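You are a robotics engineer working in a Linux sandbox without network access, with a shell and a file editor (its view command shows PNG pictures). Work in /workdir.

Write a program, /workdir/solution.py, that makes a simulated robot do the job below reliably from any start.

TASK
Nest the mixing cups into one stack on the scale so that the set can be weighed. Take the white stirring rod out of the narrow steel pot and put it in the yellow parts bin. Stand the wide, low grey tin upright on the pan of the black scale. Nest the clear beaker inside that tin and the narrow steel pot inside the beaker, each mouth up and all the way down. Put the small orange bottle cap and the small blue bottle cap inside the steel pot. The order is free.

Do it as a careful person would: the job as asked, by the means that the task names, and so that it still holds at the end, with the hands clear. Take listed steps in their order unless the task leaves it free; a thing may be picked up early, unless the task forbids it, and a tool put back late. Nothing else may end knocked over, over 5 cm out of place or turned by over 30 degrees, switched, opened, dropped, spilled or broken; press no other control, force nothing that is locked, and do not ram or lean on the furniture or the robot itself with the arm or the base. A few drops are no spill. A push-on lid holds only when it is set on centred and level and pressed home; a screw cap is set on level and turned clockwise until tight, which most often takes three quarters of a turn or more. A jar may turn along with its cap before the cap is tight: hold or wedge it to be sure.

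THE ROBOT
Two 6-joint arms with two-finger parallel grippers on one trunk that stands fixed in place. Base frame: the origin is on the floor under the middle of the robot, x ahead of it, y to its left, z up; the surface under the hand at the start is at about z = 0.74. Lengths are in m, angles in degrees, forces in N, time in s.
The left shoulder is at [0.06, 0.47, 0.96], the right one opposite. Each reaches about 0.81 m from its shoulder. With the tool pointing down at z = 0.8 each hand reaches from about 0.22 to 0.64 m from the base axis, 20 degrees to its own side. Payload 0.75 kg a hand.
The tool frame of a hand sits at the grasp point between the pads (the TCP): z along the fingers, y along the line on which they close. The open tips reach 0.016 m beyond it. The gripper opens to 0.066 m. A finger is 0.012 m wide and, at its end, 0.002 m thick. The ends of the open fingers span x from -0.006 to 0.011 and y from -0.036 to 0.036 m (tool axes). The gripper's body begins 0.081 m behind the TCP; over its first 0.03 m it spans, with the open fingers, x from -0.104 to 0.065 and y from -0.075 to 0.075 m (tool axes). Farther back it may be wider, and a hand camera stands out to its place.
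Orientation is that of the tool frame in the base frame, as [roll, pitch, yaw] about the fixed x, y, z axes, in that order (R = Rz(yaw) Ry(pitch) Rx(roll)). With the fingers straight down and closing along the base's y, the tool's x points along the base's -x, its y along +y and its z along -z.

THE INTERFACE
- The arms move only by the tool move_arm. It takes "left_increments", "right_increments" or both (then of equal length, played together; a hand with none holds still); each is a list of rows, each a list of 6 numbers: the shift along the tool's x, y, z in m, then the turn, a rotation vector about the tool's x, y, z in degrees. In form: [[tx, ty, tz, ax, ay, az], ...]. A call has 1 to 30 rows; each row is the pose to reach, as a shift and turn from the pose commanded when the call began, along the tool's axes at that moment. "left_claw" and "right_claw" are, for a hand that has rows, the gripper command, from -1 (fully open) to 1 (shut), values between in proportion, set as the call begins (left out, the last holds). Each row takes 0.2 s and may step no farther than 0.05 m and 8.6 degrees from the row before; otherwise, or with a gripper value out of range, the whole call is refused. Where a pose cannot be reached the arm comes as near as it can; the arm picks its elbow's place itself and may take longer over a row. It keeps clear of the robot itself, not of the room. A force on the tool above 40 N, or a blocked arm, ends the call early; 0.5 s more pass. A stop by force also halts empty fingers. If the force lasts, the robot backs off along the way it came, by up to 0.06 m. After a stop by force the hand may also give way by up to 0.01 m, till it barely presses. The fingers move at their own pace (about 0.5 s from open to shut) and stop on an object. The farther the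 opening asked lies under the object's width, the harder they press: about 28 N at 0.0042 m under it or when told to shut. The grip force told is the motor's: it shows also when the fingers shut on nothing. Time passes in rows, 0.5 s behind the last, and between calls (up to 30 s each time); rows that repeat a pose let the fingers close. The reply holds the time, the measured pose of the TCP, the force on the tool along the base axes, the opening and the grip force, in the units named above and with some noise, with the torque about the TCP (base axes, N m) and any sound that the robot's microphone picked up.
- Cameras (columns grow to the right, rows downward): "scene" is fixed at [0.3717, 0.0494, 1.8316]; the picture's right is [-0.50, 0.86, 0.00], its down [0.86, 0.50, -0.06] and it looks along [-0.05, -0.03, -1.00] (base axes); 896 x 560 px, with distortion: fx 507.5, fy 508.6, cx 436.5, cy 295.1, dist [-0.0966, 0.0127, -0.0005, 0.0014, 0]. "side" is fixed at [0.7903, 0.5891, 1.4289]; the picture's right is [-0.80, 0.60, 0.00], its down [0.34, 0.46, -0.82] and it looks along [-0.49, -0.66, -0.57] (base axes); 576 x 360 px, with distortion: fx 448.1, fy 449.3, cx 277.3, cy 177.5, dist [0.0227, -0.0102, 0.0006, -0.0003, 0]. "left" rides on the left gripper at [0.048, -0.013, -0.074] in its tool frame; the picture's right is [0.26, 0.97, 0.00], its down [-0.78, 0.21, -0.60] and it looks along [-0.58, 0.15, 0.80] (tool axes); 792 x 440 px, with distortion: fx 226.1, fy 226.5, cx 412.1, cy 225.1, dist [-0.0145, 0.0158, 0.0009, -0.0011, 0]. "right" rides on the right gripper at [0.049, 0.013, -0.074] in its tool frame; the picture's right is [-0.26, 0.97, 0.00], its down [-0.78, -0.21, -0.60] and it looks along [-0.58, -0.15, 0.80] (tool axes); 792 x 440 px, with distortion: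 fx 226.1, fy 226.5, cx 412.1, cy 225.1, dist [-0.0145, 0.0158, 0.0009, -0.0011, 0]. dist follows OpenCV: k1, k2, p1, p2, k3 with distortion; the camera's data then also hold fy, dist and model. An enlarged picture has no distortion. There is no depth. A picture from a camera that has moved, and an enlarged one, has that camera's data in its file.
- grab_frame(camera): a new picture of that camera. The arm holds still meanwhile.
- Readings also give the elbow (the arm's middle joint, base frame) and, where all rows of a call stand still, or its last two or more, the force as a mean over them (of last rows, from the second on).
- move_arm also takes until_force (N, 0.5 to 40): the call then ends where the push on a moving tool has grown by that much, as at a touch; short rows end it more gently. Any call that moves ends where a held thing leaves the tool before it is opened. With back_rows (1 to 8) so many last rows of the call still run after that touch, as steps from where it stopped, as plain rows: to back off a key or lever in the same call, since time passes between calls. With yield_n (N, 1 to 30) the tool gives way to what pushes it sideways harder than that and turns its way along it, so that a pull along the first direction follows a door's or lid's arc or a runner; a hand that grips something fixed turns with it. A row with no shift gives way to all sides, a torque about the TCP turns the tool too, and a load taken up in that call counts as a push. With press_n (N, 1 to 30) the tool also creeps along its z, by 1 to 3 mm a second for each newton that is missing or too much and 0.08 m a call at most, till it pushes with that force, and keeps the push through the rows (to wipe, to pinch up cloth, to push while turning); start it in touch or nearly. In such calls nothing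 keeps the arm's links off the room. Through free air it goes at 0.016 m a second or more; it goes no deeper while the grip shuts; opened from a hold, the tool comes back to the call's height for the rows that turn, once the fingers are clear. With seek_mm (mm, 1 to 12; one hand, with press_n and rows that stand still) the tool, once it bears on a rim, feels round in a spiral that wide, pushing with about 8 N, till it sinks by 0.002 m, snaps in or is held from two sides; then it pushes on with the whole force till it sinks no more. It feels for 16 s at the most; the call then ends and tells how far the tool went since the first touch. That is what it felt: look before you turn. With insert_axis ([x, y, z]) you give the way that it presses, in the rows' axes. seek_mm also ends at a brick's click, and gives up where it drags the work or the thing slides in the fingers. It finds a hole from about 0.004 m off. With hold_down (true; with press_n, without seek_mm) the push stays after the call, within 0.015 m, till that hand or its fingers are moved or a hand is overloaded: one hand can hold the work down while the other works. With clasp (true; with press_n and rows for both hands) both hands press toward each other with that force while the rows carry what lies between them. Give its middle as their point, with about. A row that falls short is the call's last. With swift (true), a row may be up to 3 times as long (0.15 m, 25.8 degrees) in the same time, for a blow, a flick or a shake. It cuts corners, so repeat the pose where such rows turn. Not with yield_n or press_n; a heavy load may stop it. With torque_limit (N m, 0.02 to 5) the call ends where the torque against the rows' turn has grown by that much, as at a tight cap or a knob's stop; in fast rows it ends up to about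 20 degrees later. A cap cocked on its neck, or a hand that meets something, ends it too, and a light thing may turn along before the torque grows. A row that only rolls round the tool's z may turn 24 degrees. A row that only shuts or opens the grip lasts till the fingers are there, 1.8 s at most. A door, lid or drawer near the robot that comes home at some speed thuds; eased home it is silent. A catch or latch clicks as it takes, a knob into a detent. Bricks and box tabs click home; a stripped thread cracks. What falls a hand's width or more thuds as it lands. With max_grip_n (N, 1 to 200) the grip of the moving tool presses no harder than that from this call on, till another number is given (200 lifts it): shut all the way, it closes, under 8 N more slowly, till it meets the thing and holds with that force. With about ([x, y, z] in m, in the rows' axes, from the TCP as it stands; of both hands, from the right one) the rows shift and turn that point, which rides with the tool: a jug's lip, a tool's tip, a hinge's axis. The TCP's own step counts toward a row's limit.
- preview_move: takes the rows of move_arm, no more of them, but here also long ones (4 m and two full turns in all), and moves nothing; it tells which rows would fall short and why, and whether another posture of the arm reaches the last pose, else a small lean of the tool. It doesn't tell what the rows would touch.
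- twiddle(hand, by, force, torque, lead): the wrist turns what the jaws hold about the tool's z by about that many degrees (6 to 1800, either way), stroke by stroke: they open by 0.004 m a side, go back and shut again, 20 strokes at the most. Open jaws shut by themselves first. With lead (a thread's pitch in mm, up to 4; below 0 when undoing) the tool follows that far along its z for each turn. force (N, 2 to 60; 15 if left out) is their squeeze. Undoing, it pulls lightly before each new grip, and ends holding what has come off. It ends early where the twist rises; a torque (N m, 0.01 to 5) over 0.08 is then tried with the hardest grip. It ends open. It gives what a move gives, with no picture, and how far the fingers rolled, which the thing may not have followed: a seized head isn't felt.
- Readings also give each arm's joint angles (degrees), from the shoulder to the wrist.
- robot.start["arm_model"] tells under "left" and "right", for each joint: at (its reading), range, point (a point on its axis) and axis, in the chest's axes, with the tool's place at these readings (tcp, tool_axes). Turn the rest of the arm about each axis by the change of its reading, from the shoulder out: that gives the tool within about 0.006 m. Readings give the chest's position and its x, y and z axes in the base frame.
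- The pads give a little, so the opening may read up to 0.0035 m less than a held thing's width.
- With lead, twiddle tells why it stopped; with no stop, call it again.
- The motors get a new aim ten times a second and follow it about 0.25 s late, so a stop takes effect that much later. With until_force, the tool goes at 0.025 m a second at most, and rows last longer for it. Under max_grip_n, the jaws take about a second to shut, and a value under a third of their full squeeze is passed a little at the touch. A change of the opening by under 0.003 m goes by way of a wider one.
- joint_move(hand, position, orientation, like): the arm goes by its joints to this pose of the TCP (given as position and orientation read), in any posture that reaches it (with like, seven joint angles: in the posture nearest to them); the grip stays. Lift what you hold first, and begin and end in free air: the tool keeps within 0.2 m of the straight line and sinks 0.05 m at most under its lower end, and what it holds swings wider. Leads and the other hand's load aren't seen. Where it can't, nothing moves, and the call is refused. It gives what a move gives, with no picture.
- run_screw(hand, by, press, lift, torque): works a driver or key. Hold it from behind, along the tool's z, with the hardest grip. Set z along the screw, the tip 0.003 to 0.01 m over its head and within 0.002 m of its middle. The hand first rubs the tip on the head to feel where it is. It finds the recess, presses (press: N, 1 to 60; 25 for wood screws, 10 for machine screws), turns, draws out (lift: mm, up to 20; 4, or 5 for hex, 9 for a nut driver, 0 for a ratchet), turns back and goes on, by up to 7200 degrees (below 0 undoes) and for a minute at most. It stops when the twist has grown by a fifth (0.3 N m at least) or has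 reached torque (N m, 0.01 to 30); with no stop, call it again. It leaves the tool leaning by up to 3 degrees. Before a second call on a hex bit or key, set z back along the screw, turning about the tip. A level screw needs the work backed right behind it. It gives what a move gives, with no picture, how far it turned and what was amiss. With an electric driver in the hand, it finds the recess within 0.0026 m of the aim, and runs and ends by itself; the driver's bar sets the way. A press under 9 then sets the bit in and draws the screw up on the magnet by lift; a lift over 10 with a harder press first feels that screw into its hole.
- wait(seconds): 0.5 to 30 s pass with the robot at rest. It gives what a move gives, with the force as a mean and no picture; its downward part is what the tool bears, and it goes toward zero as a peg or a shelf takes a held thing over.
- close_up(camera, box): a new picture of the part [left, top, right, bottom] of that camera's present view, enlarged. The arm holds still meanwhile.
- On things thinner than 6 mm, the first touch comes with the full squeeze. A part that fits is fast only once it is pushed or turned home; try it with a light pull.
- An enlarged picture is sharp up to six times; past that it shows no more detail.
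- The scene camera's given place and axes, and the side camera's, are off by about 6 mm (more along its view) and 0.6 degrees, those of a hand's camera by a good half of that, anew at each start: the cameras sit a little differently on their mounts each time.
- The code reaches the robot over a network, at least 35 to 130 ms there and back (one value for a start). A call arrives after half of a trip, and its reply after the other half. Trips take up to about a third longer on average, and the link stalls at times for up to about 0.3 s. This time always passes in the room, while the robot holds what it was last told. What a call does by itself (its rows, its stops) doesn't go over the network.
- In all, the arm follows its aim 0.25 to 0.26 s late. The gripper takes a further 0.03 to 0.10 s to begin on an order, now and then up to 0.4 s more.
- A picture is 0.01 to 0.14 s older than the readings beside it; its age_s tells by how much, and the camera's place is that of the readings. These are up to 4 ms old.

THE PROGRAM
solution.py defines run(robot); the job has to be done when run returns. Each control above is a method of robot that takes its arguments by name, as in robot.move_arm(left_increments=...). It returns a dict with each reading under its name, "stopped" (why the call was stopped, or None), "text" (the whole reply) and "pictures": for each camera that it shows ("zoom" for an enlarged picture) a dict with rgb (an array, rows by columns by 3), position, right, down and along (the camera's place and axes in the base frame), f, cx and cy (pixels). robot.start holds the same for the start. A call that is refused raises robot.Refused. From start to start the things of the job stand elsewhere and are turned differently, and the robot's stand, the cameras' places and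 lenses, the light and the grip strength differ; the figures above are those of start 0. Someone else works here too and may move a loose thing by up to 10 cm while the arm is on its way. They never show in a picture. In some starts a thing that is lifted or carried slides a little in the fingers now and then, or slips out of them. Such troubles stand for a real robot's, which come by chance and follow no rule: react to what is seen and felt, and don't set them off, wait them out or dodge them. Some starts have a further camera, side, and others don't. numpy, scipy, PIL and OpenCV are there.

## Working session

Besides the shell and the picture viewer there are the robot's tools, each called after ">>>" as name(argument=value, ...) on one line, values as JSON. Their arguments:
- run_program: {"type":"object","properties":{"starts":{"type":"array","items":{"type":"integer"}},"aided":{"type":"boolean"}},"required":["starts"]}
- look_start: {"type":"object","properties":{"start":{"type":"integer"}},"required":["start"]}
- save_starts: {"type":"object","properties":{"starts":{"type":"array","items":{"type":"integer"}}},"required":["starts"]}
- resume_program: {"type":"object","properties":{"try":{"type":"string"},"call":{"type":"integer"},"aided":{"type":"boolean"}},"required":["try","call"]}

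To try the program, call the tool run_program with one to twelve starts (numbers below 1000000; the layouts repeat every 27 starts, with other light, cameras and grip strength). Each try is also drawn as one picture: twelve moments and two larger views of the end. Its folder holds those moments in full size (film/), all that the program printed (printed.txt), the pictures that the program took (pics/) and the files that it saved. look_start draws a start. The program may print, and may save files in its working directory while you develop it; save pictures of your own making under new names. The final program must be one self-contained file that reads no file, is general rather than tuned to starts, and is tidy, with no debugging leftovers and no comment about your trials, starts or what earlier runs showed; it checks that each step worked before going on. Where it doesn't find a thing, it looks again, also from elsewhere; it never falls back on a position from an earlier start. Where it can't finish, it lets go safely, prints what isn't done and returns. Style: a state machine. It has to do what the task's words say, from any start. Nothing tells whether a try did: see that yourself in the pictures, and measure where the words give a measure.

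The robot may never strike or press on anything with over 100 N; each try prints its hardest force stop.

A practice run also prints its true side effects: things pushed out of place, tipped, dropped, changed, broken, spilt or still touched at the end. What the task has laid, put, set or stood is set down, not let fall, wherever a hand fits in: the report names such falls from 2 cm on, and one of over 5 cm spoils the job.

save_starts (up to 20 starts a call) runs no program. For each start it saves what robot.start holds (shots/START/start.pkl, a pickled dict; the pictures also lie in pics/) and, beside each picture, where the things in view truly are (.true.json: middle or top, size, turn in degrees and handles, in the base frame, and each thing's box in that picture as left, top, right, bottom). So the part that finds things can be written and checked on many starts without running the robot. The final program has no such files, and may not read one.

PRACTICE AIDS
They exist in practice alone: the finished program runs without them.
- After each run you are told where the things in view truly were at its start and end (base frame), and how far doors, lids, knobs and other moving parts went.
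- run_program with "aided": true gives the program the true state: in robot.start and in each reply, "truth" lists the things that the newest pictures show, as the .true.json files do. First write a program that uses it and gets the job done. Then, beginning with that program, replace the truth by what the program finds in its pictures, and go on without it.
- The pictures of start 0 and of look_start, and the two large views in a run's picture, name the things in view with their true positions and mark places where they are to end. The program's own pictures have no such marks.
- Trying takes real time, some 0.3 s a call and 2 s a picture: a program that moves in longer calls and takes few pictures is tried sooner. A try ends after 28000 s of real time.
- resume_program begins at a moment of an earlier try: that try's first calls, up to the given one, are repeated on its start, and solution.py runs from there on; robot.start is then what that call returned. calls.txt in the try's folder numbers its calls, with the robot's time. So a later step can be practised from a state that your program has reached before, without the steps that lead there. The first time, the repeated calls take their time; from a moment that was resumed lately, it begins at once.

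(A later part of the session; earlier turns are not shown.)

```bash
cd /workdir && cat plan.py
```

```text
from things import *
from collections import Counter, namedtuple

# How a thing is gripped: the opening before, the fingers' distance from its axis, their depth under its top,
# the widths that show a good hold, and the opening that lets it go.
Grip = namedtuple("Grip", "opening wall depth widths release")
GRIPS = {
    "rod": Grip(0.04, 0.0, 0.007, (0.001, 0.014), 0.02),
    "tin": Grip(0.034, 0.043, 0.018, (0.0005, 0.008), 0.014),
    "beaker": Grip(0.034, 0.0342, 0.018, (0.0005, 0.008), 0.014),
    "pot": Grip(0.03, 0.03, 0.014, (0.0005, 0.008), 0.011),
    "nest": Grip(0.034, 0.032, 0.024, (0.002, 0.014), 0.018),
    "ledge": Grip(0.02, 0.0335, -0.0015, (0.001, 0.0054), 0.011),
    **{cap: Grip(0.056, 0.0, 0.009, (0.032, 0.039), 0.04) for cap in CAPS},
}
LIFT, HOVER = 0.017, 0.01  # how high a thing is carried over what it passes, and held over where it goes


def gripper_points(opening):
    """Points all over the underside of a gripper, from between its tips."""
    body = [box_corners(np.linspace(*xs, 4), np.linspace(*ys, 7), [-back]) for xs, ys, back in BODY]
    hulls = finger_hulls(opening)
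    blades = [hull[:4] + part * (hull[4:8] - hull[:4]) for hull in hulls[::2] for part in (0.25, 0.5, 0.75)]
    return np.vstack(body + hulls + blades)


def tilt_cost(tilt):
    return max(tilt - 12, 0) ** 2 / 100 + max(12 - tilt, 0) / 30


def ceiling(hand, place, axes):
    """The point over a place from which a hand comes down to it: as high as it easily reaches."""
    lifts = [lift for lift in np.arange(0, 1.04 - place[2], 0.01) if hand.stretch(place + lift * UP, axes) < STRETCH - 0.012]
    return place + max(lifts, default=0) * UP


class Transfer:
    """One way to take a round thing somewhere: the hand, its tilt and yaw, and the side of the wall it pinches."""

    def __init__(self, bench, name, host, target, hand, tilt, yaw, side):
        self.bench, self.name, self.host, self.target = bench, name, host, target
        self.hand, self.tilt, self.yaw, self.side = hand, tilt, math.radians(yaw), side
        self.grip, self.source = GRIPS["nest" if bench.is_nest(name) else name], bench.at[name]
        self.key, self.hides_host = (name, hand.name, yaw, side), name in VESSELS and host in VESSELS

    def attitude(self, tip):
        return pointing(self.hand.heading(tip) + self.yaw, self.tilt)

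    def pose(self, top):
        """The tool's pose when the thing's top is at a place."""
        offset = [0.6 * self.grip.depth * math.tan(math.radians(self.tilt)), self.side * self.grip.wall, -self.grip.depth]
        tip = top
        for _ in range(3):
            tip = top + about_up(self.hand.heading(tip) + self.yaw) @ offset
        return tip, self.attitude(tip)

    def pick_pose(self):
        return self.pose(self.source.centre)

    def look_pose(self):
        tip, axes = self.pose(self.source.centre + (self.grip.depth + 0.06) * UP)
        tip = tip + (0.02 + 0.001 * max(self.tilt - 20, 0)) * unit(axes[:, 0] * [1, 1, 0])
        return tip, self.attitude(tip)

    def near_pose(self):
        return self.pose(self.source.centre + (self.grip.depth + 0.015) * UP)

    def hover(self):
        """Where the thing's top is just before it goes down."""
        mouth = self.bench.mouth(self.host) if self.host else self.target[2] - HEIGHT[self.name]
        return np.r_[self.target[:2], mouth + HEIGHT[self.name] + HOVER]

    def aside(self, part):
        """A place beside the hover from which the camera looks past the thing at its host."""
        out, across, _ = about_up(self.hand.heading(self.target) + self.yaw).T
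        gap = SHAPES[self.host].radius + SHAPES[self.name].radius + 0.014
        return self.hover() - part * (self.side * gap * across + np.clip(0.0026 * (self.tilt - 8), 0, 0.065) * out)

    def stations(self):
        """The places at which the camera looks for the host: the farthest free one first, the hover last."""
        if not self.hides_host:
            return [self.hover()]
        bench, corners = self.bench, SHAPES[self.name].corners
        ignored = bench.with_contents(self.name) + [self.host]
        free = [part for part in (1, 0.85, 0.7, 0.55)
                if bench.clearance(self.aside(part) + corners, ignored) > 0.022 and bench.outside(self.aside(part)) < 0]
        return [self.aside(part) for part in free[:1] + [0.4, 0]]

    def route(self, start, end):
        """Places for the thing's top from one to another, low in case it slips: round what is tall rather than over it."""
        bench, hand, shape = self.bench, self.hand, SHAPES[self.name]
        tip, axes = self.pose(start)
        rigid = np.vstack([tip - start + gripper_points(self.grip.release) @ axes.T, shape.corners])
        bends = level_grid(*AREA, 0.025, 0).reshape(-1, 3)
        bends = bends[(bench.outside(bends) < -shape.radius) & (hand.reach(bends) < max(hand.reach(start), hand.reach(end)))]
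        bends, parts = np.vstack([(start + end) / 2, bends]), np.linspace(0, 1, 17)[:, None, None]
        ways = np.vstack([start + parts[:-1] * (bends - start), bends + parts * (end - bends)]).swapaxes(0, 1)
        turns = turn((hand.heading(start) - hand.heading(ways)).reshape(-1, 1) * UP)
        under = bench.skyline(ways.reshape(-1, 1, 3) + rigid @ turns, bench.with_contents(self.name))
        levels = (under - rigid[:, 2]).max(1).reshape(len(ways), -1)
        levels[:, 0] = start[2] - LIFT
        ways[..., 2] = LIFT + cv2.dilate(levels, np.ones((1, 3)))
        heights, steps = ways[:, 1:, 2] - shape.height - BENCH, np.linalg.norm(np.diff(ways, axis=1), axis=-1)
        way = ways[(steps * (1 + (heights / 0.035) ** 2)).sum(1).argmin()]
        straight = np.linalg.norm(np.diff(way, 2, axis=0), axis=1) < 0.0005
        return [way[0], *way[1:-1][~straight], way[-1], end]

    def stops(self):
        return [self.look_pose(), self.pick_pose(), self.pose(self.hover()), self.pose(self.target)]

    def posture_cost(self):
        usual_side = 1 if self.hand.name == "right" else -1
        brink = self.bench.outside(self.aside(0.7) if self.hides_host else self.target) + (0.01 if self.host else 0.04)
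        cramped = self.bench.outside(self.target, near_side=False) + 0.065 if self.host == "beaker" else 0
        return (tilt_cost(self.tilt) + 4 * abs(self.yaw) + 0.6 * (self.side == -usual_side)
                + 30 * max(brink, 0) + 250 * max(cramped, 0))

    def cost(self):
        """How awkward this way is: reach, posture, nearness to other things and reach over unknown ground."""
        stops = self.stops()
        spare = STRETCH - max(self.hand.stretch(*stop) for stop in stops)
        if spare < 0.004:
            return math.inf
        cost = self.posture_cost() + (max(0.03 - spare, 0) / 0.015) ** 2
        carried = self.bench.with_contents(self.name)
        for (tip, axes), opening, under in ((stops[1], self.grip.opening, self.bench.carrier(self.name, self.source.centre)),
                                            (stops[-1], self.grip.release, self.host)):
            points = tip + gripper_points(opening) @ axes.T
            around = self.bench.with_contents(under) + [self.bench.carrier(under, self.bench.at[under].centre)] if under else []
            cost += 400 * max(0.016 - self.bench.clearance(points, carried + around), 0)
            unknown = self.bench.outside(points[points[:, 0] > tip[0] - 0.03], near_side=False).max()
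            cost += 12 * max(unknown, 0) + 40 * max(unknown - 0.03, 0)
        return cost

    def is_possible(self):
        try:
            self.hand.path(self.hand.tip, self.hand.joints(), self.stops(), 0.06)
        except Blocked:
            return False
        lowest = self.pick_pose(), self.stops()[-1]
        tip, axes = min(lowest, key=lambda pose: pose[0][0])
        return self.hand.clears_robot(tip - [0.005, 0, 0.005], axes)


class Push(Transfer):
    """One way to press the pot home in the beaker: first with spread fingers, then with one fingertip on its rim."""

    def __init__(self, bench, hand, tilt, side):
        super().__init__(bench, "beaker", None, bench.at["beaker"].centre, hand, tilt, 0, side)
        self.grip, self.key = GRIPS["ledge"], ("push", hand.name, side)

    def middle_pose(self, height, back=0.0):
        """The tool's pose with its tips so high over the beaker's rim, on its axis or short of it."""
        tip = self.target + about_up(self.hand.heading(self.target)) @ [0.002 - back, 0, height]
        return tip, self.attitude(tip)


class RodTransfer(Transfer):
    """One way to take the rod by an end and lay it in the bin, its free end first."""

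    SLOPE = 18

    def __init__(self, bench, hand, end, roll, heading):
        self.bench, self.name, self.host, self.hand = bench, "rod", "bin", hand
        self.grip, self.source = GRIPS["rod"], bench.at["rod"]
        self.along, self.roll = end * self.source.axes[:, 0], roll
        self.azimuth = math.atan2(self.along[1], self.along[0])
        self.tilt = math.degrees(math.asin(self.along[2])) - self.SLOPE
        self.heading = heading + math.atan2(*bench.at["bin"].axes[1::-1, 0])
        self.skewness = abs(math.sin(heading))
        self.leans = bench.is_in("rod", "pot")
        self.key = "rod", hand.name, end, roll

    def pick_pose(self):
        axes = pointing(self.azimuth, self.tilt, self.roll)
        return self.source.centre + 0.062 * self.along + (self.grip.depth if self.leans else 0) * axes[:, 2], axes

    def look_pose(self):
        tip, axes = self.pick_pose()
        if self.leans:
            return tip - 0.06 * unit(self.along * [1, 1, 0]) + 0.04 * UP, pointing(self.azimuth, 22, self.roll)
        return tip + 0.07 * UP, axes

    def near_pose(self):
        tip, axes = self.pick_pose()
        return tip - 0.03 * axes[:, 2], axes

    def lifted_pose(self):
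        tip, axes = self.pick_pose()
        return tip + (0.021 * unit(self.along * [1, 1, 0]) + 0.095 * UP if self.leans else 0.04 * UP), axes

    def lay_pose(self, lift=0.0):
        """Upright in the bin, as deep as the gripper's body clears its rim."""
        tip = self.bench.at["bin"].centre + about_up(self.heading) @ [0.056, 0, lift - 0.088]
        return tip, pointing(self.heading, 0, self.roll)

    def stops(self):
        return [self.look_pose(), self.pick_pose(), self.lifted_pose(), self.lay_pose(0.155), self.lay_pose()]

    def posture_cost(self):
        yaws = [(heading + math.radians(self.roll) - self.hand.heading(tip) + np.pi) % (2 * np.pi) - np.pi
                for heading, (tip, _) in ((self.azimuth, self.pick_pose()), (self.heading, self.lay_pose()))]
        return 0.3 * abs(yaws[0]) + 0.3 * abs(yaws[1] - yaws[0]) + self.skewness + self.roll / 90


class Planner:
    """Chooses the next transfer. The pot goes into the beaker on the bench, where the arms are not stretched."""

    ORDER = ("rod", "tin") + CAPS + ("pot", "beaker")
    RELAY_COST = 2.5

    def __init__(self, bench, hands):
        self.bench, self.hands = bench, hands
        self.failures, self.goal = Counter(), None

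    def note_failure(self, transfer):
        self.failures.update([transfer.key, self.goal])

    def is_open(self, name):
        """Whether a thing is still to be put in its place, and that is still worth a try."""
        bench = self.bench
        return name in bench.at and HOST[name] in bench.at and not bench.is_done(name) and self.failures[name] < 7

    def is_ready(self, name):
        if name == "beaker":
            return self.bench.is_done("tin") and not self.is_open("pot")
        return name not in CAPS + ("pot",) or not self.bench.is_in("rod", "pot")

    def next(self):
        for self.goal in self.ORDER:
            transfer = self.is_open(self.goal) and self.is_ready(self.goal) and self.step_toward(self.goal)
            if transfer:
                return transfer
        return None

    def step_toward(self, name):
        bench = self.bench
        if name == "rod":
            return self.best(self.rod_ways())[1]
        if name in ("tin", "pot") and bench.is_in("beaker", "tin"):
            spots = self.spots("beaker", bench.at["tin"].centre)
            return self.best([way for spot in spots for way in self.ways("beaker", spot)])[1]
        if name == "pot" and bench.is_in("pot", "beaker"):
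            return self.best([Push(bench, hand, tilt, side) for hand in self.hands
                              for tilt in range(4, 33, 2) for side in (1, -1)])[1]
        return self.round_transfer(name)

    def price(self, way):
        return way.cost() + 1.2 * self.failures[way.key]

    def best(self, ways):
        """The cheapest way that the arm can follow, with its cost."""
        priced = sorted(((self.price(way), way) for way in ways), key=lambda pair: pair[0])
        return next((pair for pair in priced[:40] if pair[0] < 30 and pair[1].is_possible()), (math.inf, None))

    def rod_ways(self):
        ends = (1,) if self.bench.is_in("rod", "pot") else (1, -1)
        return [RodTransfer(self.bench, hand, end, roll, math.radians(half + off)) for hand in self.hands
                for end in ends for roll in (0, 180) for half in (0, 180) for off in (-30, -15, 0, 15, 30)]

    def ways(self, name, spot=None):
        """All ways to take a thing to its host, or else to a spot of the bench."""
        host, target = (HOST[name], self.target(name)) if spot is None else (None, spot)
        return [Transfer(self.bench, name, host, target, hand, tilt, yaw, side) for hand in self.hands
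                for tilt in range(0, 41, 2) for yaw in (0, -15, 15, -30, 30) for side in ((0,) if name in CAPS else (1, -1))]

    def target(self, name):
        """Where a thing's top is when it is let go at its host."""
        top = self.bench.at[HOST[name]].centre
        if name in CAPS:
            return np.r_[top[:2], self.bench.mouth("pot") + GRIPS[name].depth - 0.007]
        if name == "pot":
            return top + SNUG_RISE * UP
        if name == "tin":
            toward = unit(sum(hand.chain.shoulder + hand.bias - top for hand in self.hands) * [1, 1, 0])
            top = top + toward * np.clip(min(hand.reach(top) for hand in self.hands) - 0.61, 0, 0.014)
        return top + (HEIGHT[name] - FLOOR_DEPTH[HOST[name]]) * UP

    def round_transfer(self, name):
        """Straight to the host, or first to a spot of the bench from which that is much easier.

        For the pot, it may be the beaker that goes to such a spot.
        """
        bench = self.bench
        cost, choice = self.best(self.ways(name))
        if cost < self.RELAY_COST + 1.5:
            return choice
        for mover, other in [("beaker", "pot"), ("pot", "beaker")] if name == "pot" else [(name, HOST[name])]:
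            for spot in self.spots(mover, bench.at[other].centre):
                ways, before = self.ways(mover, spot), dict(bench.at)
                bench.relocate(mover, spot)
                rest = min(map(self.price, self.ways(name))) + self.RELAY_COST * (2 if (name, mover) == ("pot", "pot") else 1)
                bench.at = before
                first_cost, first = self.best(ways) if rest < cost else (math.inf, None)
                if first_cost + rest < cost:
                    cost, choice = first_cost + rest, first
        return choice

    def spots(self, name, target):
        """Free places on the bench for a thing, those first that need the least reach on its way to a target."""
        bench, radius = self.bench, SHAPES[name].radius
        grid = level_grid(*AREA, 0.01, BENCH + HEIGHT[name]).reshape(-1, 3)
        gaps = np.min([bench.beyond(other, grid) - radius - (0.016 if other == "scale" else 0.03)
                       for other in bench.at if other not in bench.with_contents(name)], 0)
        grid = grid[(gaps > 0) & (bench.outside(grid) < -0.014)]

        def strain(end):
            reach = [np.maximum(hand.reach(grid), hand.reach(end)) for hand in self.hands]
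            return np.maximum(np.min(reach, 0) - 0.54, 0) ** 2

        merit = -(strain(bench.at[name].centre) + strain(target) + np.maximum(bench.outside(grid) + 0.04, 0) ** 2
                  + 0.002 * np.linalg.norm(grid - bench.at[name].centre, axis=1))
        return [grid[index] for index in best_apart(grid, merit, 6, 0.025)] if len(grid) else []
```

```bash
cd /workdir && cat things.py
```

```text
from kin import *
BENCH = 0.74
AREA = np.array([[0.19, -0.52], [0.68, 0.44]])
WARMTH = (0.5, 0.2, -0.7)
VESSELS = ("tin", "beaker", "pot")
CAPS = ("blue cap", "orange cap")
HOST = {"rod": "bin", "tin": "scale", "beaker": "tin", "blue cap": "pot", "orange cap": "pot", "pot": "beaker"}


def scale_wire():
    """The scale's top and its display, from the middle of its pan."""
    parts = []
    for quarter, (x, y) in enumerate([(0.074, 0.067), (-0.11, 0.067), (-0.11, -0.067), (0.074, -0.067)]):
        parts.append(arc(0.018, 0, quarter * np.pi / 2, (quarter + 1) * np.pi / 2, 4) + [x, y, 0, 0, 0, 0, 0])
    parts += [segment((-0.11, y, 0), (0.074, y, 0), 22) for y in (-0.085, 0.085)]
    parts += [segment((x, -0.067, 0), (x, 0.067, 0), 16) for x in (-0.128, 0.092)]
    parts += [segment((x, -0.03, 0), (x, 0.03, 0), 8) for x in (-0.118, -0.092)]
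    parts += [segment((-0.118, y, 0), (-0.092, y, 0), 4) for y in (-0.03, 0.03)]
    return Wire(parts, 0.085)


SHAPES = {
    "scale": scale_wire(),
    "bin": Block(np.vstack([box_corners((-0.116, 0.116), (-0.075, 0.075), [0]),
                            box_corners((-0.112, 0.112), (-0.069, 0.069), [-0.125])]), 0.1, WARMTH),
    "rod": Block(box_corners((-0.079, 0.079), (-0.006, 0.006), (-0.0025, 0.0025)), 0.03),
    "tin": Cylinder([(0.045, -0.0005), (0.043, 0)], (0.044, 0.04), 0.06, 0.7, floor=(0.037, -0.057)),
    "beaker": Cylinder([(0.0355, -0.0003), (0.034, -0.0004)], (0.0348, 0.0348), 0.095, 0.2),
    "pot": Cylinder([(0.032, 0), (0.029, 0)], (0.032, 0.03), 0.08, 0.7),
    **{cap: Cylinder([(0.018, -0.0005)], (0.018, 0.018), 0.016, 1.0, WARMTH) for cap in CAPS},
}
GLASS = Cylinder(SHAPES["beaker"].rings, SHAPES["beaker"].radii, SHAPES["beaker"].height, 1.0)  # the beaker, backed by the pot
HEIGHT = {"scale": 0.018, "bin": 0.125, "rod": 0.0025, **{name: SHAPES[name].height for name in VESSELS + CAPS}}
FLOOR_DEPTH = {"scale": 0.0, "bin": 0.121, "tin": 0.056, "beaker": 0.091, "pot": 0.076}
ROD_LEAN = math.radians(30)
# The tapered pot's rim over the beaker's: where it gets snug, and where it is all the way down.
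SNUG_RISE, HOME_RISE = 0.02, HEIGHT["pot"] - FLOOR_DEPTH["beaker"]
STACKING = ("scale", "bin") + VESSELS + CAPS + ("rod",)


def nest(rise):
    return Nest(SHAPES["beaker"], SHAPES["pot"], rise)


def level_grid(low, high, step, z):
    x, y = np.meshgrid(np.arange(low[0], high[0], step), np.arange(low[1], high[1], step), indexing="ij")
    return np.stack([x, y, np.full_like(x, z)], -1)


def bench_white(view):
    """The colour of the bare bench in a picture."""
    pixels = view.project(level_grid((0.3, -0.4), (0.65, 0.4), 0.005, BENCH))
    colours = view.sample(view.rgb, pixels)[view.shows(pixels)].astype(float)
    colours = colours[np.ptp(colours, axis=1) <= np.percentile(np.ptp(colours, axis=1), 80)]
    return np.median(colours[colours.sum(1) >= np.percentile(colours.sum(1), 40)], 0)


def colour_mask(view, name, white):
    """Where a picture has the colour of the bin or of a cap."""
    red, green, blue = cv2.split(cv2.GaussianBlur(np.float32(view.rgb / white), (0, 0), 0.8))
    warmth = (red - blue) / (red + green + blue + 0.15)
    hue = (green - blue) / np.where(np.abs(red - blue) > 1e-3, red - blue, 1e-3)
    if name == "blue cap":
        return warmth < -0.07
    return (warmth > 0.1) & (hue > 0.35) & ((hue > 0.655) if name == "bin" else (hue < 0.67))


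def blobs(view, mask, z):
    """The patches of a mask that lie over the work area, largest first: their places on a level and their areas."""
    _, _, stats, middles = cv2.connectedComponentsWithStats(np.uint8(mask & (view.hidden == 0)))
    found = []
    for index in 1 + np.argsort(-stats[1:, cv2.CC_STAT_AREA])[:60]:
        place = view.on_level(middles[index], z)
        if (AREA[0] < place[:2]).all() and (place[:2] < AREA[1]).all() and view.depth(place) > 0:
            found.append((place, stats[index, cv2.CC_STAT_AREA] * view.pixel_size(place) ** 2))
    return found


def candidates(view, shape, z, attitudes, count, low=AREA[0], high=AREA[1]):
    """The likeliest poses of a shape whose origin lies on a level, by a coarse sweep over part of the bench."""
    step = shape.size / 12
    shrink = 2 ** int(np.clip(round(math.log2(step / abs(view.pixel_size(np.r_[(low + high) / 2, z])))), 0, 3))
    tile = level_grid((-0.08, -0.08), (0.08, 0.08), step, 0).reshape(-1, 3)
    places, scores, turned = [], [], []
    for middle in level_grid(low + 0.08, high + 0.07, 0.16, z).reshape(-1, 3):
        for axes in attitudes if view.depth(middle) > 0.05 else ():
            score = sweep(view, shape, Pose(middle, axes), np.c_[tile, 0 * tile], shrink)
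            best = best_apart(tile, score, 3, 0.4 * shape.size)
            places += list(middle + tile[best])
            scores += list(score[best])
            turned += [axes] * len(best)
    facing = np.array([axes[:, 0] + axes[:, 2] for axes in turned]) * 0.4 * shape.size
    return [Pose(places[i], turned[i])
            for i in best_apart(np.c_[places, facing], np.array(scores), count, 0.5 * shape.size)]


def whiteness(view, white, points):
    """How bright a picture is at some points of space, as a share of the bench's brightness."""
    return (view.sample(view.rgb, view.project(points)) / white).min(-1)


def leaning_rod(pot, azimuth):
    """The pose of the rod as it rests across the pot; its x axis points to its upper end."""
    axes = about_up(azimuth) @ turn([0, ROD_LEAN - np.pi / 2, 0]) @ turn([np.pi / 2, 0, 0])
    return Pose(pot.centre + about_up(azimuth) @ [0.019, 0, -0.004], axes)


def lying_stripes(view, z, count):
    """The likeliest poses of the rod lying on a level: bright stripes of its width and length."""
    step, middle = 0.002, np.r_[AREA.mean(0), z]
    grid = level_grid((-0.52, -0.52), (0.52, 0.52), step, 0)
    tone = np.log(view.rgb[..., 2] + np.float32(8))
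    found = []
    for angle in np.radians(np.arange(0, 180, 3)):
        places = middle + grid @ about_up(angle).T
        pixels = view.project(places)
        strip = cv2.blur(view.sample(tone, pixels), (2, 9))
        ridge = strip - np.maximum(np.roll(strip, 5, 1), np.roll(strip, -5, 1))
        ridge *= view.shows(pixels) & ((AREA[0] < places[..., :2]) & (places[..., :2] < AREA[1])).all(-1)
        ridge = np.clip(ridge, -0.05, 0.25)
        body = np.sort([np.roll(ridge, k, 0) for k in range(-32, 33, 8)], 0)[:5].mean(0)
        body -= np.maximum(np.maximum(np.roll(ridge, 48, 0), np.roll(ridge, -48, 0)), 0)
        best = np.unravel_index(body.argmax(), body.shape)
        found.append(Pose(places[best], about_up(angle)))
        found[-1].score = body[best]
    return [found[i] for i in best_apart(np.array([pose.centre for pose in found]),
                                         np.array([pose.score for pose in found]), count, 0.03)]


class Bench:
    """What is known of the things: a pose for each one that was last seen, in the scene camera's frame."""

    def __init__(self):
        self.at = {}
        self.potted = set()
        self.rise, self.seated = SNUG_RISE, False
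        self.ground = np.empty((0, 2), np.float32)

    def local(self, name, points):
        return (points - self.at[name].centre) @ self.at[name].axes

    def beyond(self, name, points):
        """How far points lie outside the ground plan of a thing."""
        shape, local = SHAPES[name], self.local(name, points)[..., :2]
        if isinstance(shape, Cylinder):
            return np.linalg.norm(local, axis=-1) - shape.radius
        out = np.maximum(shape.corners[:, :2].min(0) - local, local - shape.corners[:, :2].max(0))
        return np.linalg.norm(np.maximum(out, 0), axis=-1) + np.minimum(out.max(-1), 0)

    def clearance(self, points, ignored):
        """The least distance from some points to the things; below zero inside one."""
        least = 1.0
        for name, pose in self.at.items():
            if name in ignored:
                continue
            if name == "rod":
                local = self.local(name, points)
                gaps = np.hypot(np.maximum(np.abs(local[:, 0]) - 0.08, 0), np.linalg.norm(local[:, 1:], axis=1)) - 0.006
            else:
                side, above = self.beyond(name, points), points[:, 2] - pose.centre[2]
                gaps = np.hypot(np.maximum(side, 0), np.maximum(above, 0)) + np.minimum(np.maximum(side, above), 0)
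            least = min(least, gaps.min())
        return least

    def skyline(self, points, ignored):
        """For each point, the height of the tallest thing that lies under it or close beside."""
        def cells(places):
            return np.clip((places[..., :2] - AREA[0]) / 0.002 + 50, 0, 599).astype(np.int32)

        relief = np.full((600, 600), BENCH, np.float32)
        hulls = [pose.points(SHAPES[name].corners) for name, pose in self.at.items() if name not in ignored]
        for hull in sorted(hulls, key=lambda corners: corners[:, 2].max()):
            cv2.fillConvexPoly(relief, cv2.convexHull(cells(hull)), float(hull[:, 2].max()))
        column, row = np.moveaxis(cells(points), -1, 0)
        return cv2.dilate(relief, cv2.getStructuringElement(cv2.MORPH_ELLIPSE, (17, 17)))[row, column]

    def outside(self, points, near_side=True):
        """How far points lie outside the part of the bench that the things have stood on.

        Past its near side the bench may end; past its other sides something tall may stand.
        """
        sides = np.roll(self.ground, -1, 0) - self.ground
        normals = unit(np.c_[sides[:, 1], -sides[:, 0]])
        return ((points[..., None, :2] - self.ground) * normals).sum(-1)[..., near_side | (normals[:, 0] > -0.7)].max(-1)

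    def carrier(self, name, place):
        """The innermost thing that a thing at this place stands on or in, if any."""
        under = [other for other in STACKING[:STACKING.index(name)]
                 if other in FLOOR_DEPTH and other in self.at and self.beyond(other, place) < -0.005]
        return under[-1] if under else None

    def with_contents(self, name):
        """A thing and all that it carries."""
        return [name] + [other for other in STACKING[STACKING.index(name) + 1:]
                         if other in self.at and self.beyond(name, self.at[other].centre) < -0.005]

    def relocate(self, name, top):
        shift = top - self.at[name].centre
        for other in self.with_contents(name):
            self.at[other] = Pose(self.at[other].centre + shift, self.at[other].axes)

    def rest_height(self, name, place):
        """The height of a thing's origin when it rests at this place."""
        under = self.carrier(name, place)
        if (name, under) == ("pot", "beaker"):
            return self.at[under].centre[2] + self.rise
        return HEIGHT[name] + (self.at[under].centre[2] - FLOOR_DEPTH[under] if under else BENCH)

    def settle(self, view, name, pose):
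        """Keep a found pose, slid along the line of sight to where the thing can rest."""
        pixel = view.project(pose.centre)
        place = view.on_level(pixel, BENCH + HEIGHT[name])
        self.at[name] = Pose(view.on_level(pixel, self.rest_height(name, place)), pose.axes)
        plan = np.float32(self.at[name].points(SHAPES[name].corners)[:, :2])
        self.ground = cv2.convexHull(np.vstack([self.ground, plan]))[:, 0]

    def is_in(self, name, host):
        return name in self.at and host in self.at and self.carrier(name, self.at[name].centre) == host

    def is_done(self, name):
        if not self.is_in(name, HOST[name]):
            return False
        if name == "tin":
            return np.abs(self.local("scale", self.at[name].centre)[:2]).max() < 0.028
        return name != "pot" or self.seated

    def mouth(self, name):
        """The height of a thing's top, or of the top of the vessel around it if that is higher."""
        around = self.carrier(name, self.at[name].centre)
        return max(self.at[other].centre[2] for other in (name, around) if other)

    def is_nest(self, name):
        return name == "beaker" and self.is_in("pot", "beaker")

    def shape(self, name):
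        return nest(self.rise) if self.is_nest(name) else SHAPES[name]

    def fit(self, view, name, shift, lean):
        """Find a thing near its known pose; of a pot that is not yet seated, measure the rise as well."""
        known = self.at[name]
        if not self.is_nest(name) or self.seated:
            return locate(view, self.shape(name), known, shift, lean)
        fits = [(locate(view, nest(rise), known, shift, lean), rise) for rise in np.arange(HOME_RISE, SNUG_RISE + 0.008, 0.004)]
        for coarse, near in sorted(fits, key=lambda fit: fit[0].score)[-2:]:
            fits += [(polish(view, nest(near + step), Pose(coarse.centre - part * step * coarse.axis, coarse.axes), known, shift, lean),
                      near + step) for step in np.arange(-3, 3.1, 0.5) * 0.001 for part in (0, 1)]
        found, rise = max(fits, key=lambda fit: fit[0].score)
        if found.support > 0.5:
            self.rise = max(rise, HOME_RISE)
        return found

    def missing(self):
        return [name for name in SHAPES if name not in self.at]

    @staticmethod
    def around(shape, pose, margin):
        """Points that frame a thing for an enlarged picture."""
        corners = pose.points(shape.corners)
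        return np.vstack([corners + margin * step for step in np.vstack([np.eye(3), -np.eye(3)])])

    def confirm(self, view, name):
        """Look for the scale or the bin near its known pose."""
        found = locate(view, SHAPES[name], self.at[name], [0.02, 0.02, 0.005], yaw=6)
        if found.support > 0.55 and found.seen > 0.25:
            self.settle(view, name, found)
            return True
        return False

    def has_moved(self, view, name):
        """Whether what a picture shows of the scale or the bin belies its known pose."""
        known = self.at[name]
        found = locate(view, SHAPES[name], known, [0.02, 0.02, 0.005], yaw=6)
        shift = view.on_level(view.project(found.centre), known.centre[2]) - known.centre
        return found.seen > 0.1 and (found.support < 0.45 or np.linalg.norm(shift) > 0.012)

    def survey(self, camera, afresh):
        """Find things with a camera, which gives a picture, enlarged to some points if asked.

        With `afresh` every known place is doubted; otherwise only the missing things are looked for.
        """
        view = camera()
        white = bench_white(view)
        before = dict(self.at) if afresh else {}
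        for name, find in (("scale", self.find_scale), ("bin", self.find_bin)):
            if name in before and not self.confirm(view, name):
                del self.at[name]
            if name not in self.at:
                find(view, white)
        for name in VESSELS + CAPS + ("rod",) if afresh else ():
            self.at.pop(name, None)
        self.find_vessels(camera, view, before)
        for name in CAPS:
            if name not in self.at:
                self.find_cap(camera, view, white, name)
        for find in (self.find_rod_in_bin, self.find_rod_in_pot, self.find_lying_rod):
            if "rod" not in self.at:
                find(camera, view, white)
        if "pot" in self.at and "beaker" in self.at and not self.is_in("pot", "beaker"):
            self.rise, self.seated = SNUG_RISE, False

    def find_scale(self, view, _):
        shape, turns = SHAPES["scale"], [about_up(angle) for angle in np.radians(np.arange(-40, 41, 8))]
        found = best_of(locate(view, shape, pose, [0.008, 0.008, 0.008], yaw=6)
                        for pose in candidates(view, shape, BENCH + HEIGHT["scale"], turns, 3))
        if found.support > 0.55 and found.seen > 0.5:
            self.settle(view, "scale", found)

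    def find_bin(self, view, white):
        shape, turns = SHAPES["bin"], [about_up(angle) for angle in np.radians(np.arange(0, 180, 8))]
        top = BENCH + HEIGHT["bin"]
        found = best_of(locate(view, shape, pose, [0.01, 0.01, 0.004], yaw=6)
                        for place, area in blobs(view, colour_mask(view, "bin", white), top - 0.05)[:1] if area > 0.008
                        for pose in candidates(view, shape, top, turns, 2, place[:2] - 0.08, place[:2] + 0.07))
        if found and found.support > 0.5:
            self.settle(view, "bin", found)

    def fit_upright(self, view, name, place):
        """The best fit of an upright thing that is seen near a place."""
        pixel = view.project(place)
        guess = Pose(view.on_level(pixel, self.rest_height(name, place)))
        return locate(view, SHAPES[name], guess, [0.012, 0.012, 0.02])

    def find_vessels(self, camera, view, before):
        """Each one where it was, then anywhere on the bench, then in or around one of the others."""
        def try_at(place, names, least):
            zoom = camera(self.around(SHAPES["tin"], Pose(place), 0.025))
            fits = {name: self.fit_upright(zoom, name, place) for name in names}
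            name = max(fits, key=lambda key: fits[key].score)
            if fits[name].score > least:
                self.settle(zoom, name, fits[name])

        def lacking():
            return [name for name in VESSELS if name not in self.at]

        for name in lacking():
            if name in before:
                try_at(before[name].centre, [name], 0.55)
        tried = []
        for name in lacking():
            for guess in candidates(view, SHAPES[name], BENCH + HEIGHT[name], [np.eye(3)], 6) if name in lacking() else ():
                taken = any(self.beyond(other, guess.centre) < 0 for other in VESSELS if other in self.at)
                if name in lacking() and not taken and all(np.linalg.norm(guess.centre[:2] - p) > 0.008 for p in tried):
                    tried.append(guess.centre[:2])
                    try_at(guess.centre, lacking(), 0.6)
        for name in lacking():
            for other in reversed(VESSELS):
                if other in self.at and name not in self.at:
                    try_at(self.at[other].centre, [name], 0.7)
        for name in VESSELS:
            if name in self.at:
                self.settle(view, name, self.at[name])

    def find_cap(self, camera, view, white, name):
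        """In the open, or else in the pot, where it need be seen only once."""
        patches = blobs(view, colour_mask(view, name, white), BENCH + HEIGHT[name])
        sized = sorted((abs(math.log(area / 0.0011)), index) for index, (_, area) in enumerate(patches))
        for place in [patches[index][0] for misfit, index in sized[:3] if misfit < 1.2]:
            if self.carrier(name, place) != "pot":
                zoom = camera(self.around(SHAPES[name], Pose(place), 0.025))
                found = self.fit_upright(zoom, name, place)
                if found.support > 0.55 and coloured_part(zoom, name, white, found, 0.015) > 0.7:
                    self.potted.discard(name)
                    return self.settle(zoom, name, found)
        if "pot" in self.at and name not in self.potted:
            self.peer_into_pot(camera(self.around(SHAPES["pot"], self.at["pot"], 0.01)), white, name)
        if "pot" in self.at and name in self.potted:
            self.put_on_floor(name, "pot")

    def peer_into_pot(self, view, white, name):
        if coloured_part(view, name, white, self.at["pot"], 0.025) > 0.05:
            self.potted.add(name)

    def put_on_floor(self, name, host):
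        self.at[name] = Pose(self.at[host].centre - (FLOOR_DEPTH[host] - HEIGHT[name]) * UP, self.at[host].axes)

    def find_rod_in_bin(self, camera, _, white):
        """A long pale streak on the yellow floor."""
        if "bin" in self.at:
            zoom, inside = camera(self.around(SHAPES["bin"], self.at["bin"], 0)), self.at["bin"]
            floor = inside.points(level_grid((-0.105, -0.062), (0.105, 0.062), 0.001, -FLOOR_DEPTH["bin"]))
            pixels = zoom.project(floor)
            shown = zoom.shows(pixels) & (self.beyond("bin", zoom.on_level(pixels, inside.centre[2])) < -0.012)
            red, _, blue = cv2.split(cv2.blur(np.float32(zoom.sample(zoom.rgb, pixels) / white), (2, 2)))
            paleness = (blue + 0.02) / (red + 0.02)
            pale = shown & (paleness > np.median(paleness[shown]) + 0.2) if shown.any() else shown
            for streak in cv2.findContours(np.uint8(pale), cv2.RETR_EXTERNAL, cv2.CHAIN_APPROX_NONE)[0]:
                width, length = sorted(cv2.minAreaRect(streak)[1])
                if length > 50 and 2 < width < 20:
                    self.put_on_floor("rod", "bin")

    def find_rod_in_pot(self, camera, _, white):
        """Leaning across the pot with its white end up."""
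        shape = SHAPES["rod"]
        if "pot" in self.at:
            zoom = camera(self.around(SHAPES["pot"], self.at["pot"], 0.05))
            rests = [leaning_rod(self.at["pot"], azimuth) for azimuth in np.radians(np.arange(0, 360, 3))]
            fits = [refine(zoom, shape, rest, rest, np.repeat([0.002, 0.03], 3), [3, 2.5, 2, 1.5, 1.5]) for rest in rests]
            end = segment((0.066, 0, 0), (0.079, 0, 0), 6)[:, :3]
            found = best_of(fit for fit in fits if whiteness(zoom, white, fit.points(end)).max() > 1.0)
            if found and found.score > 0.45:
                self.at["rod"] = found

    def find_lying_rod(self, camera, view, white):
        """Flat or on its edge: a white bar that is paler than what lies beside it and beyond both its ends."""
        shape = SHAPES["rod"]
        lines = [segment((first, y, 0), (last, y, 0), 20)[:, :3] for first, last, y in (
            (-0.07, 0.07, 0), (0.087, 0.1, 0), (-0.087, -0.1, 0), (-0.07, 0.07, 0.012), (-0.07, 0.07, -0.012))]
        for guess in lying_stripes(view, BENCH + 0.008, 6):
            zoom = camera(self.around(shape, guess, 0.025))
            found = best_of(locate(zoom, shape, Pose(guess.centre, guess.axes @ turn([roll, 0, 0])), [0.012, 0.012, 0.015], yaw=4)
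                            for roll in (0, np.pi / 2))
            flat = Pose(found.centre, about_up(math.atan2(found.axes[1, 0], found.axes[0, 0])))
            on, *off = [np.median(whiteness(zoom, white, flat.points(line))) for line in lines]
            if found.support > 0.5 and on > max(0.9, 1.05 * max(off)):
                self.settle(zoom, "rod", flat)
                return


def coloured_part(view, name, white, pose, radius):
    """The share of a disc about a pose that has the colour of a thing."""
    disc = np.vstack([arc(radius * part, 0, 0, 2 * np.pi, int(40 * part))[:, :3] for part in (0.2, 0.4, 0.6, 0.8, 1)])
    pixels = view.project(pose.points(disc))
    shown = view.shows(pixels)
    return view.sample(np.float32(colour_mask(view, name, white)), pixels)[shown].sum() / max(shown.sum(), 1)
```

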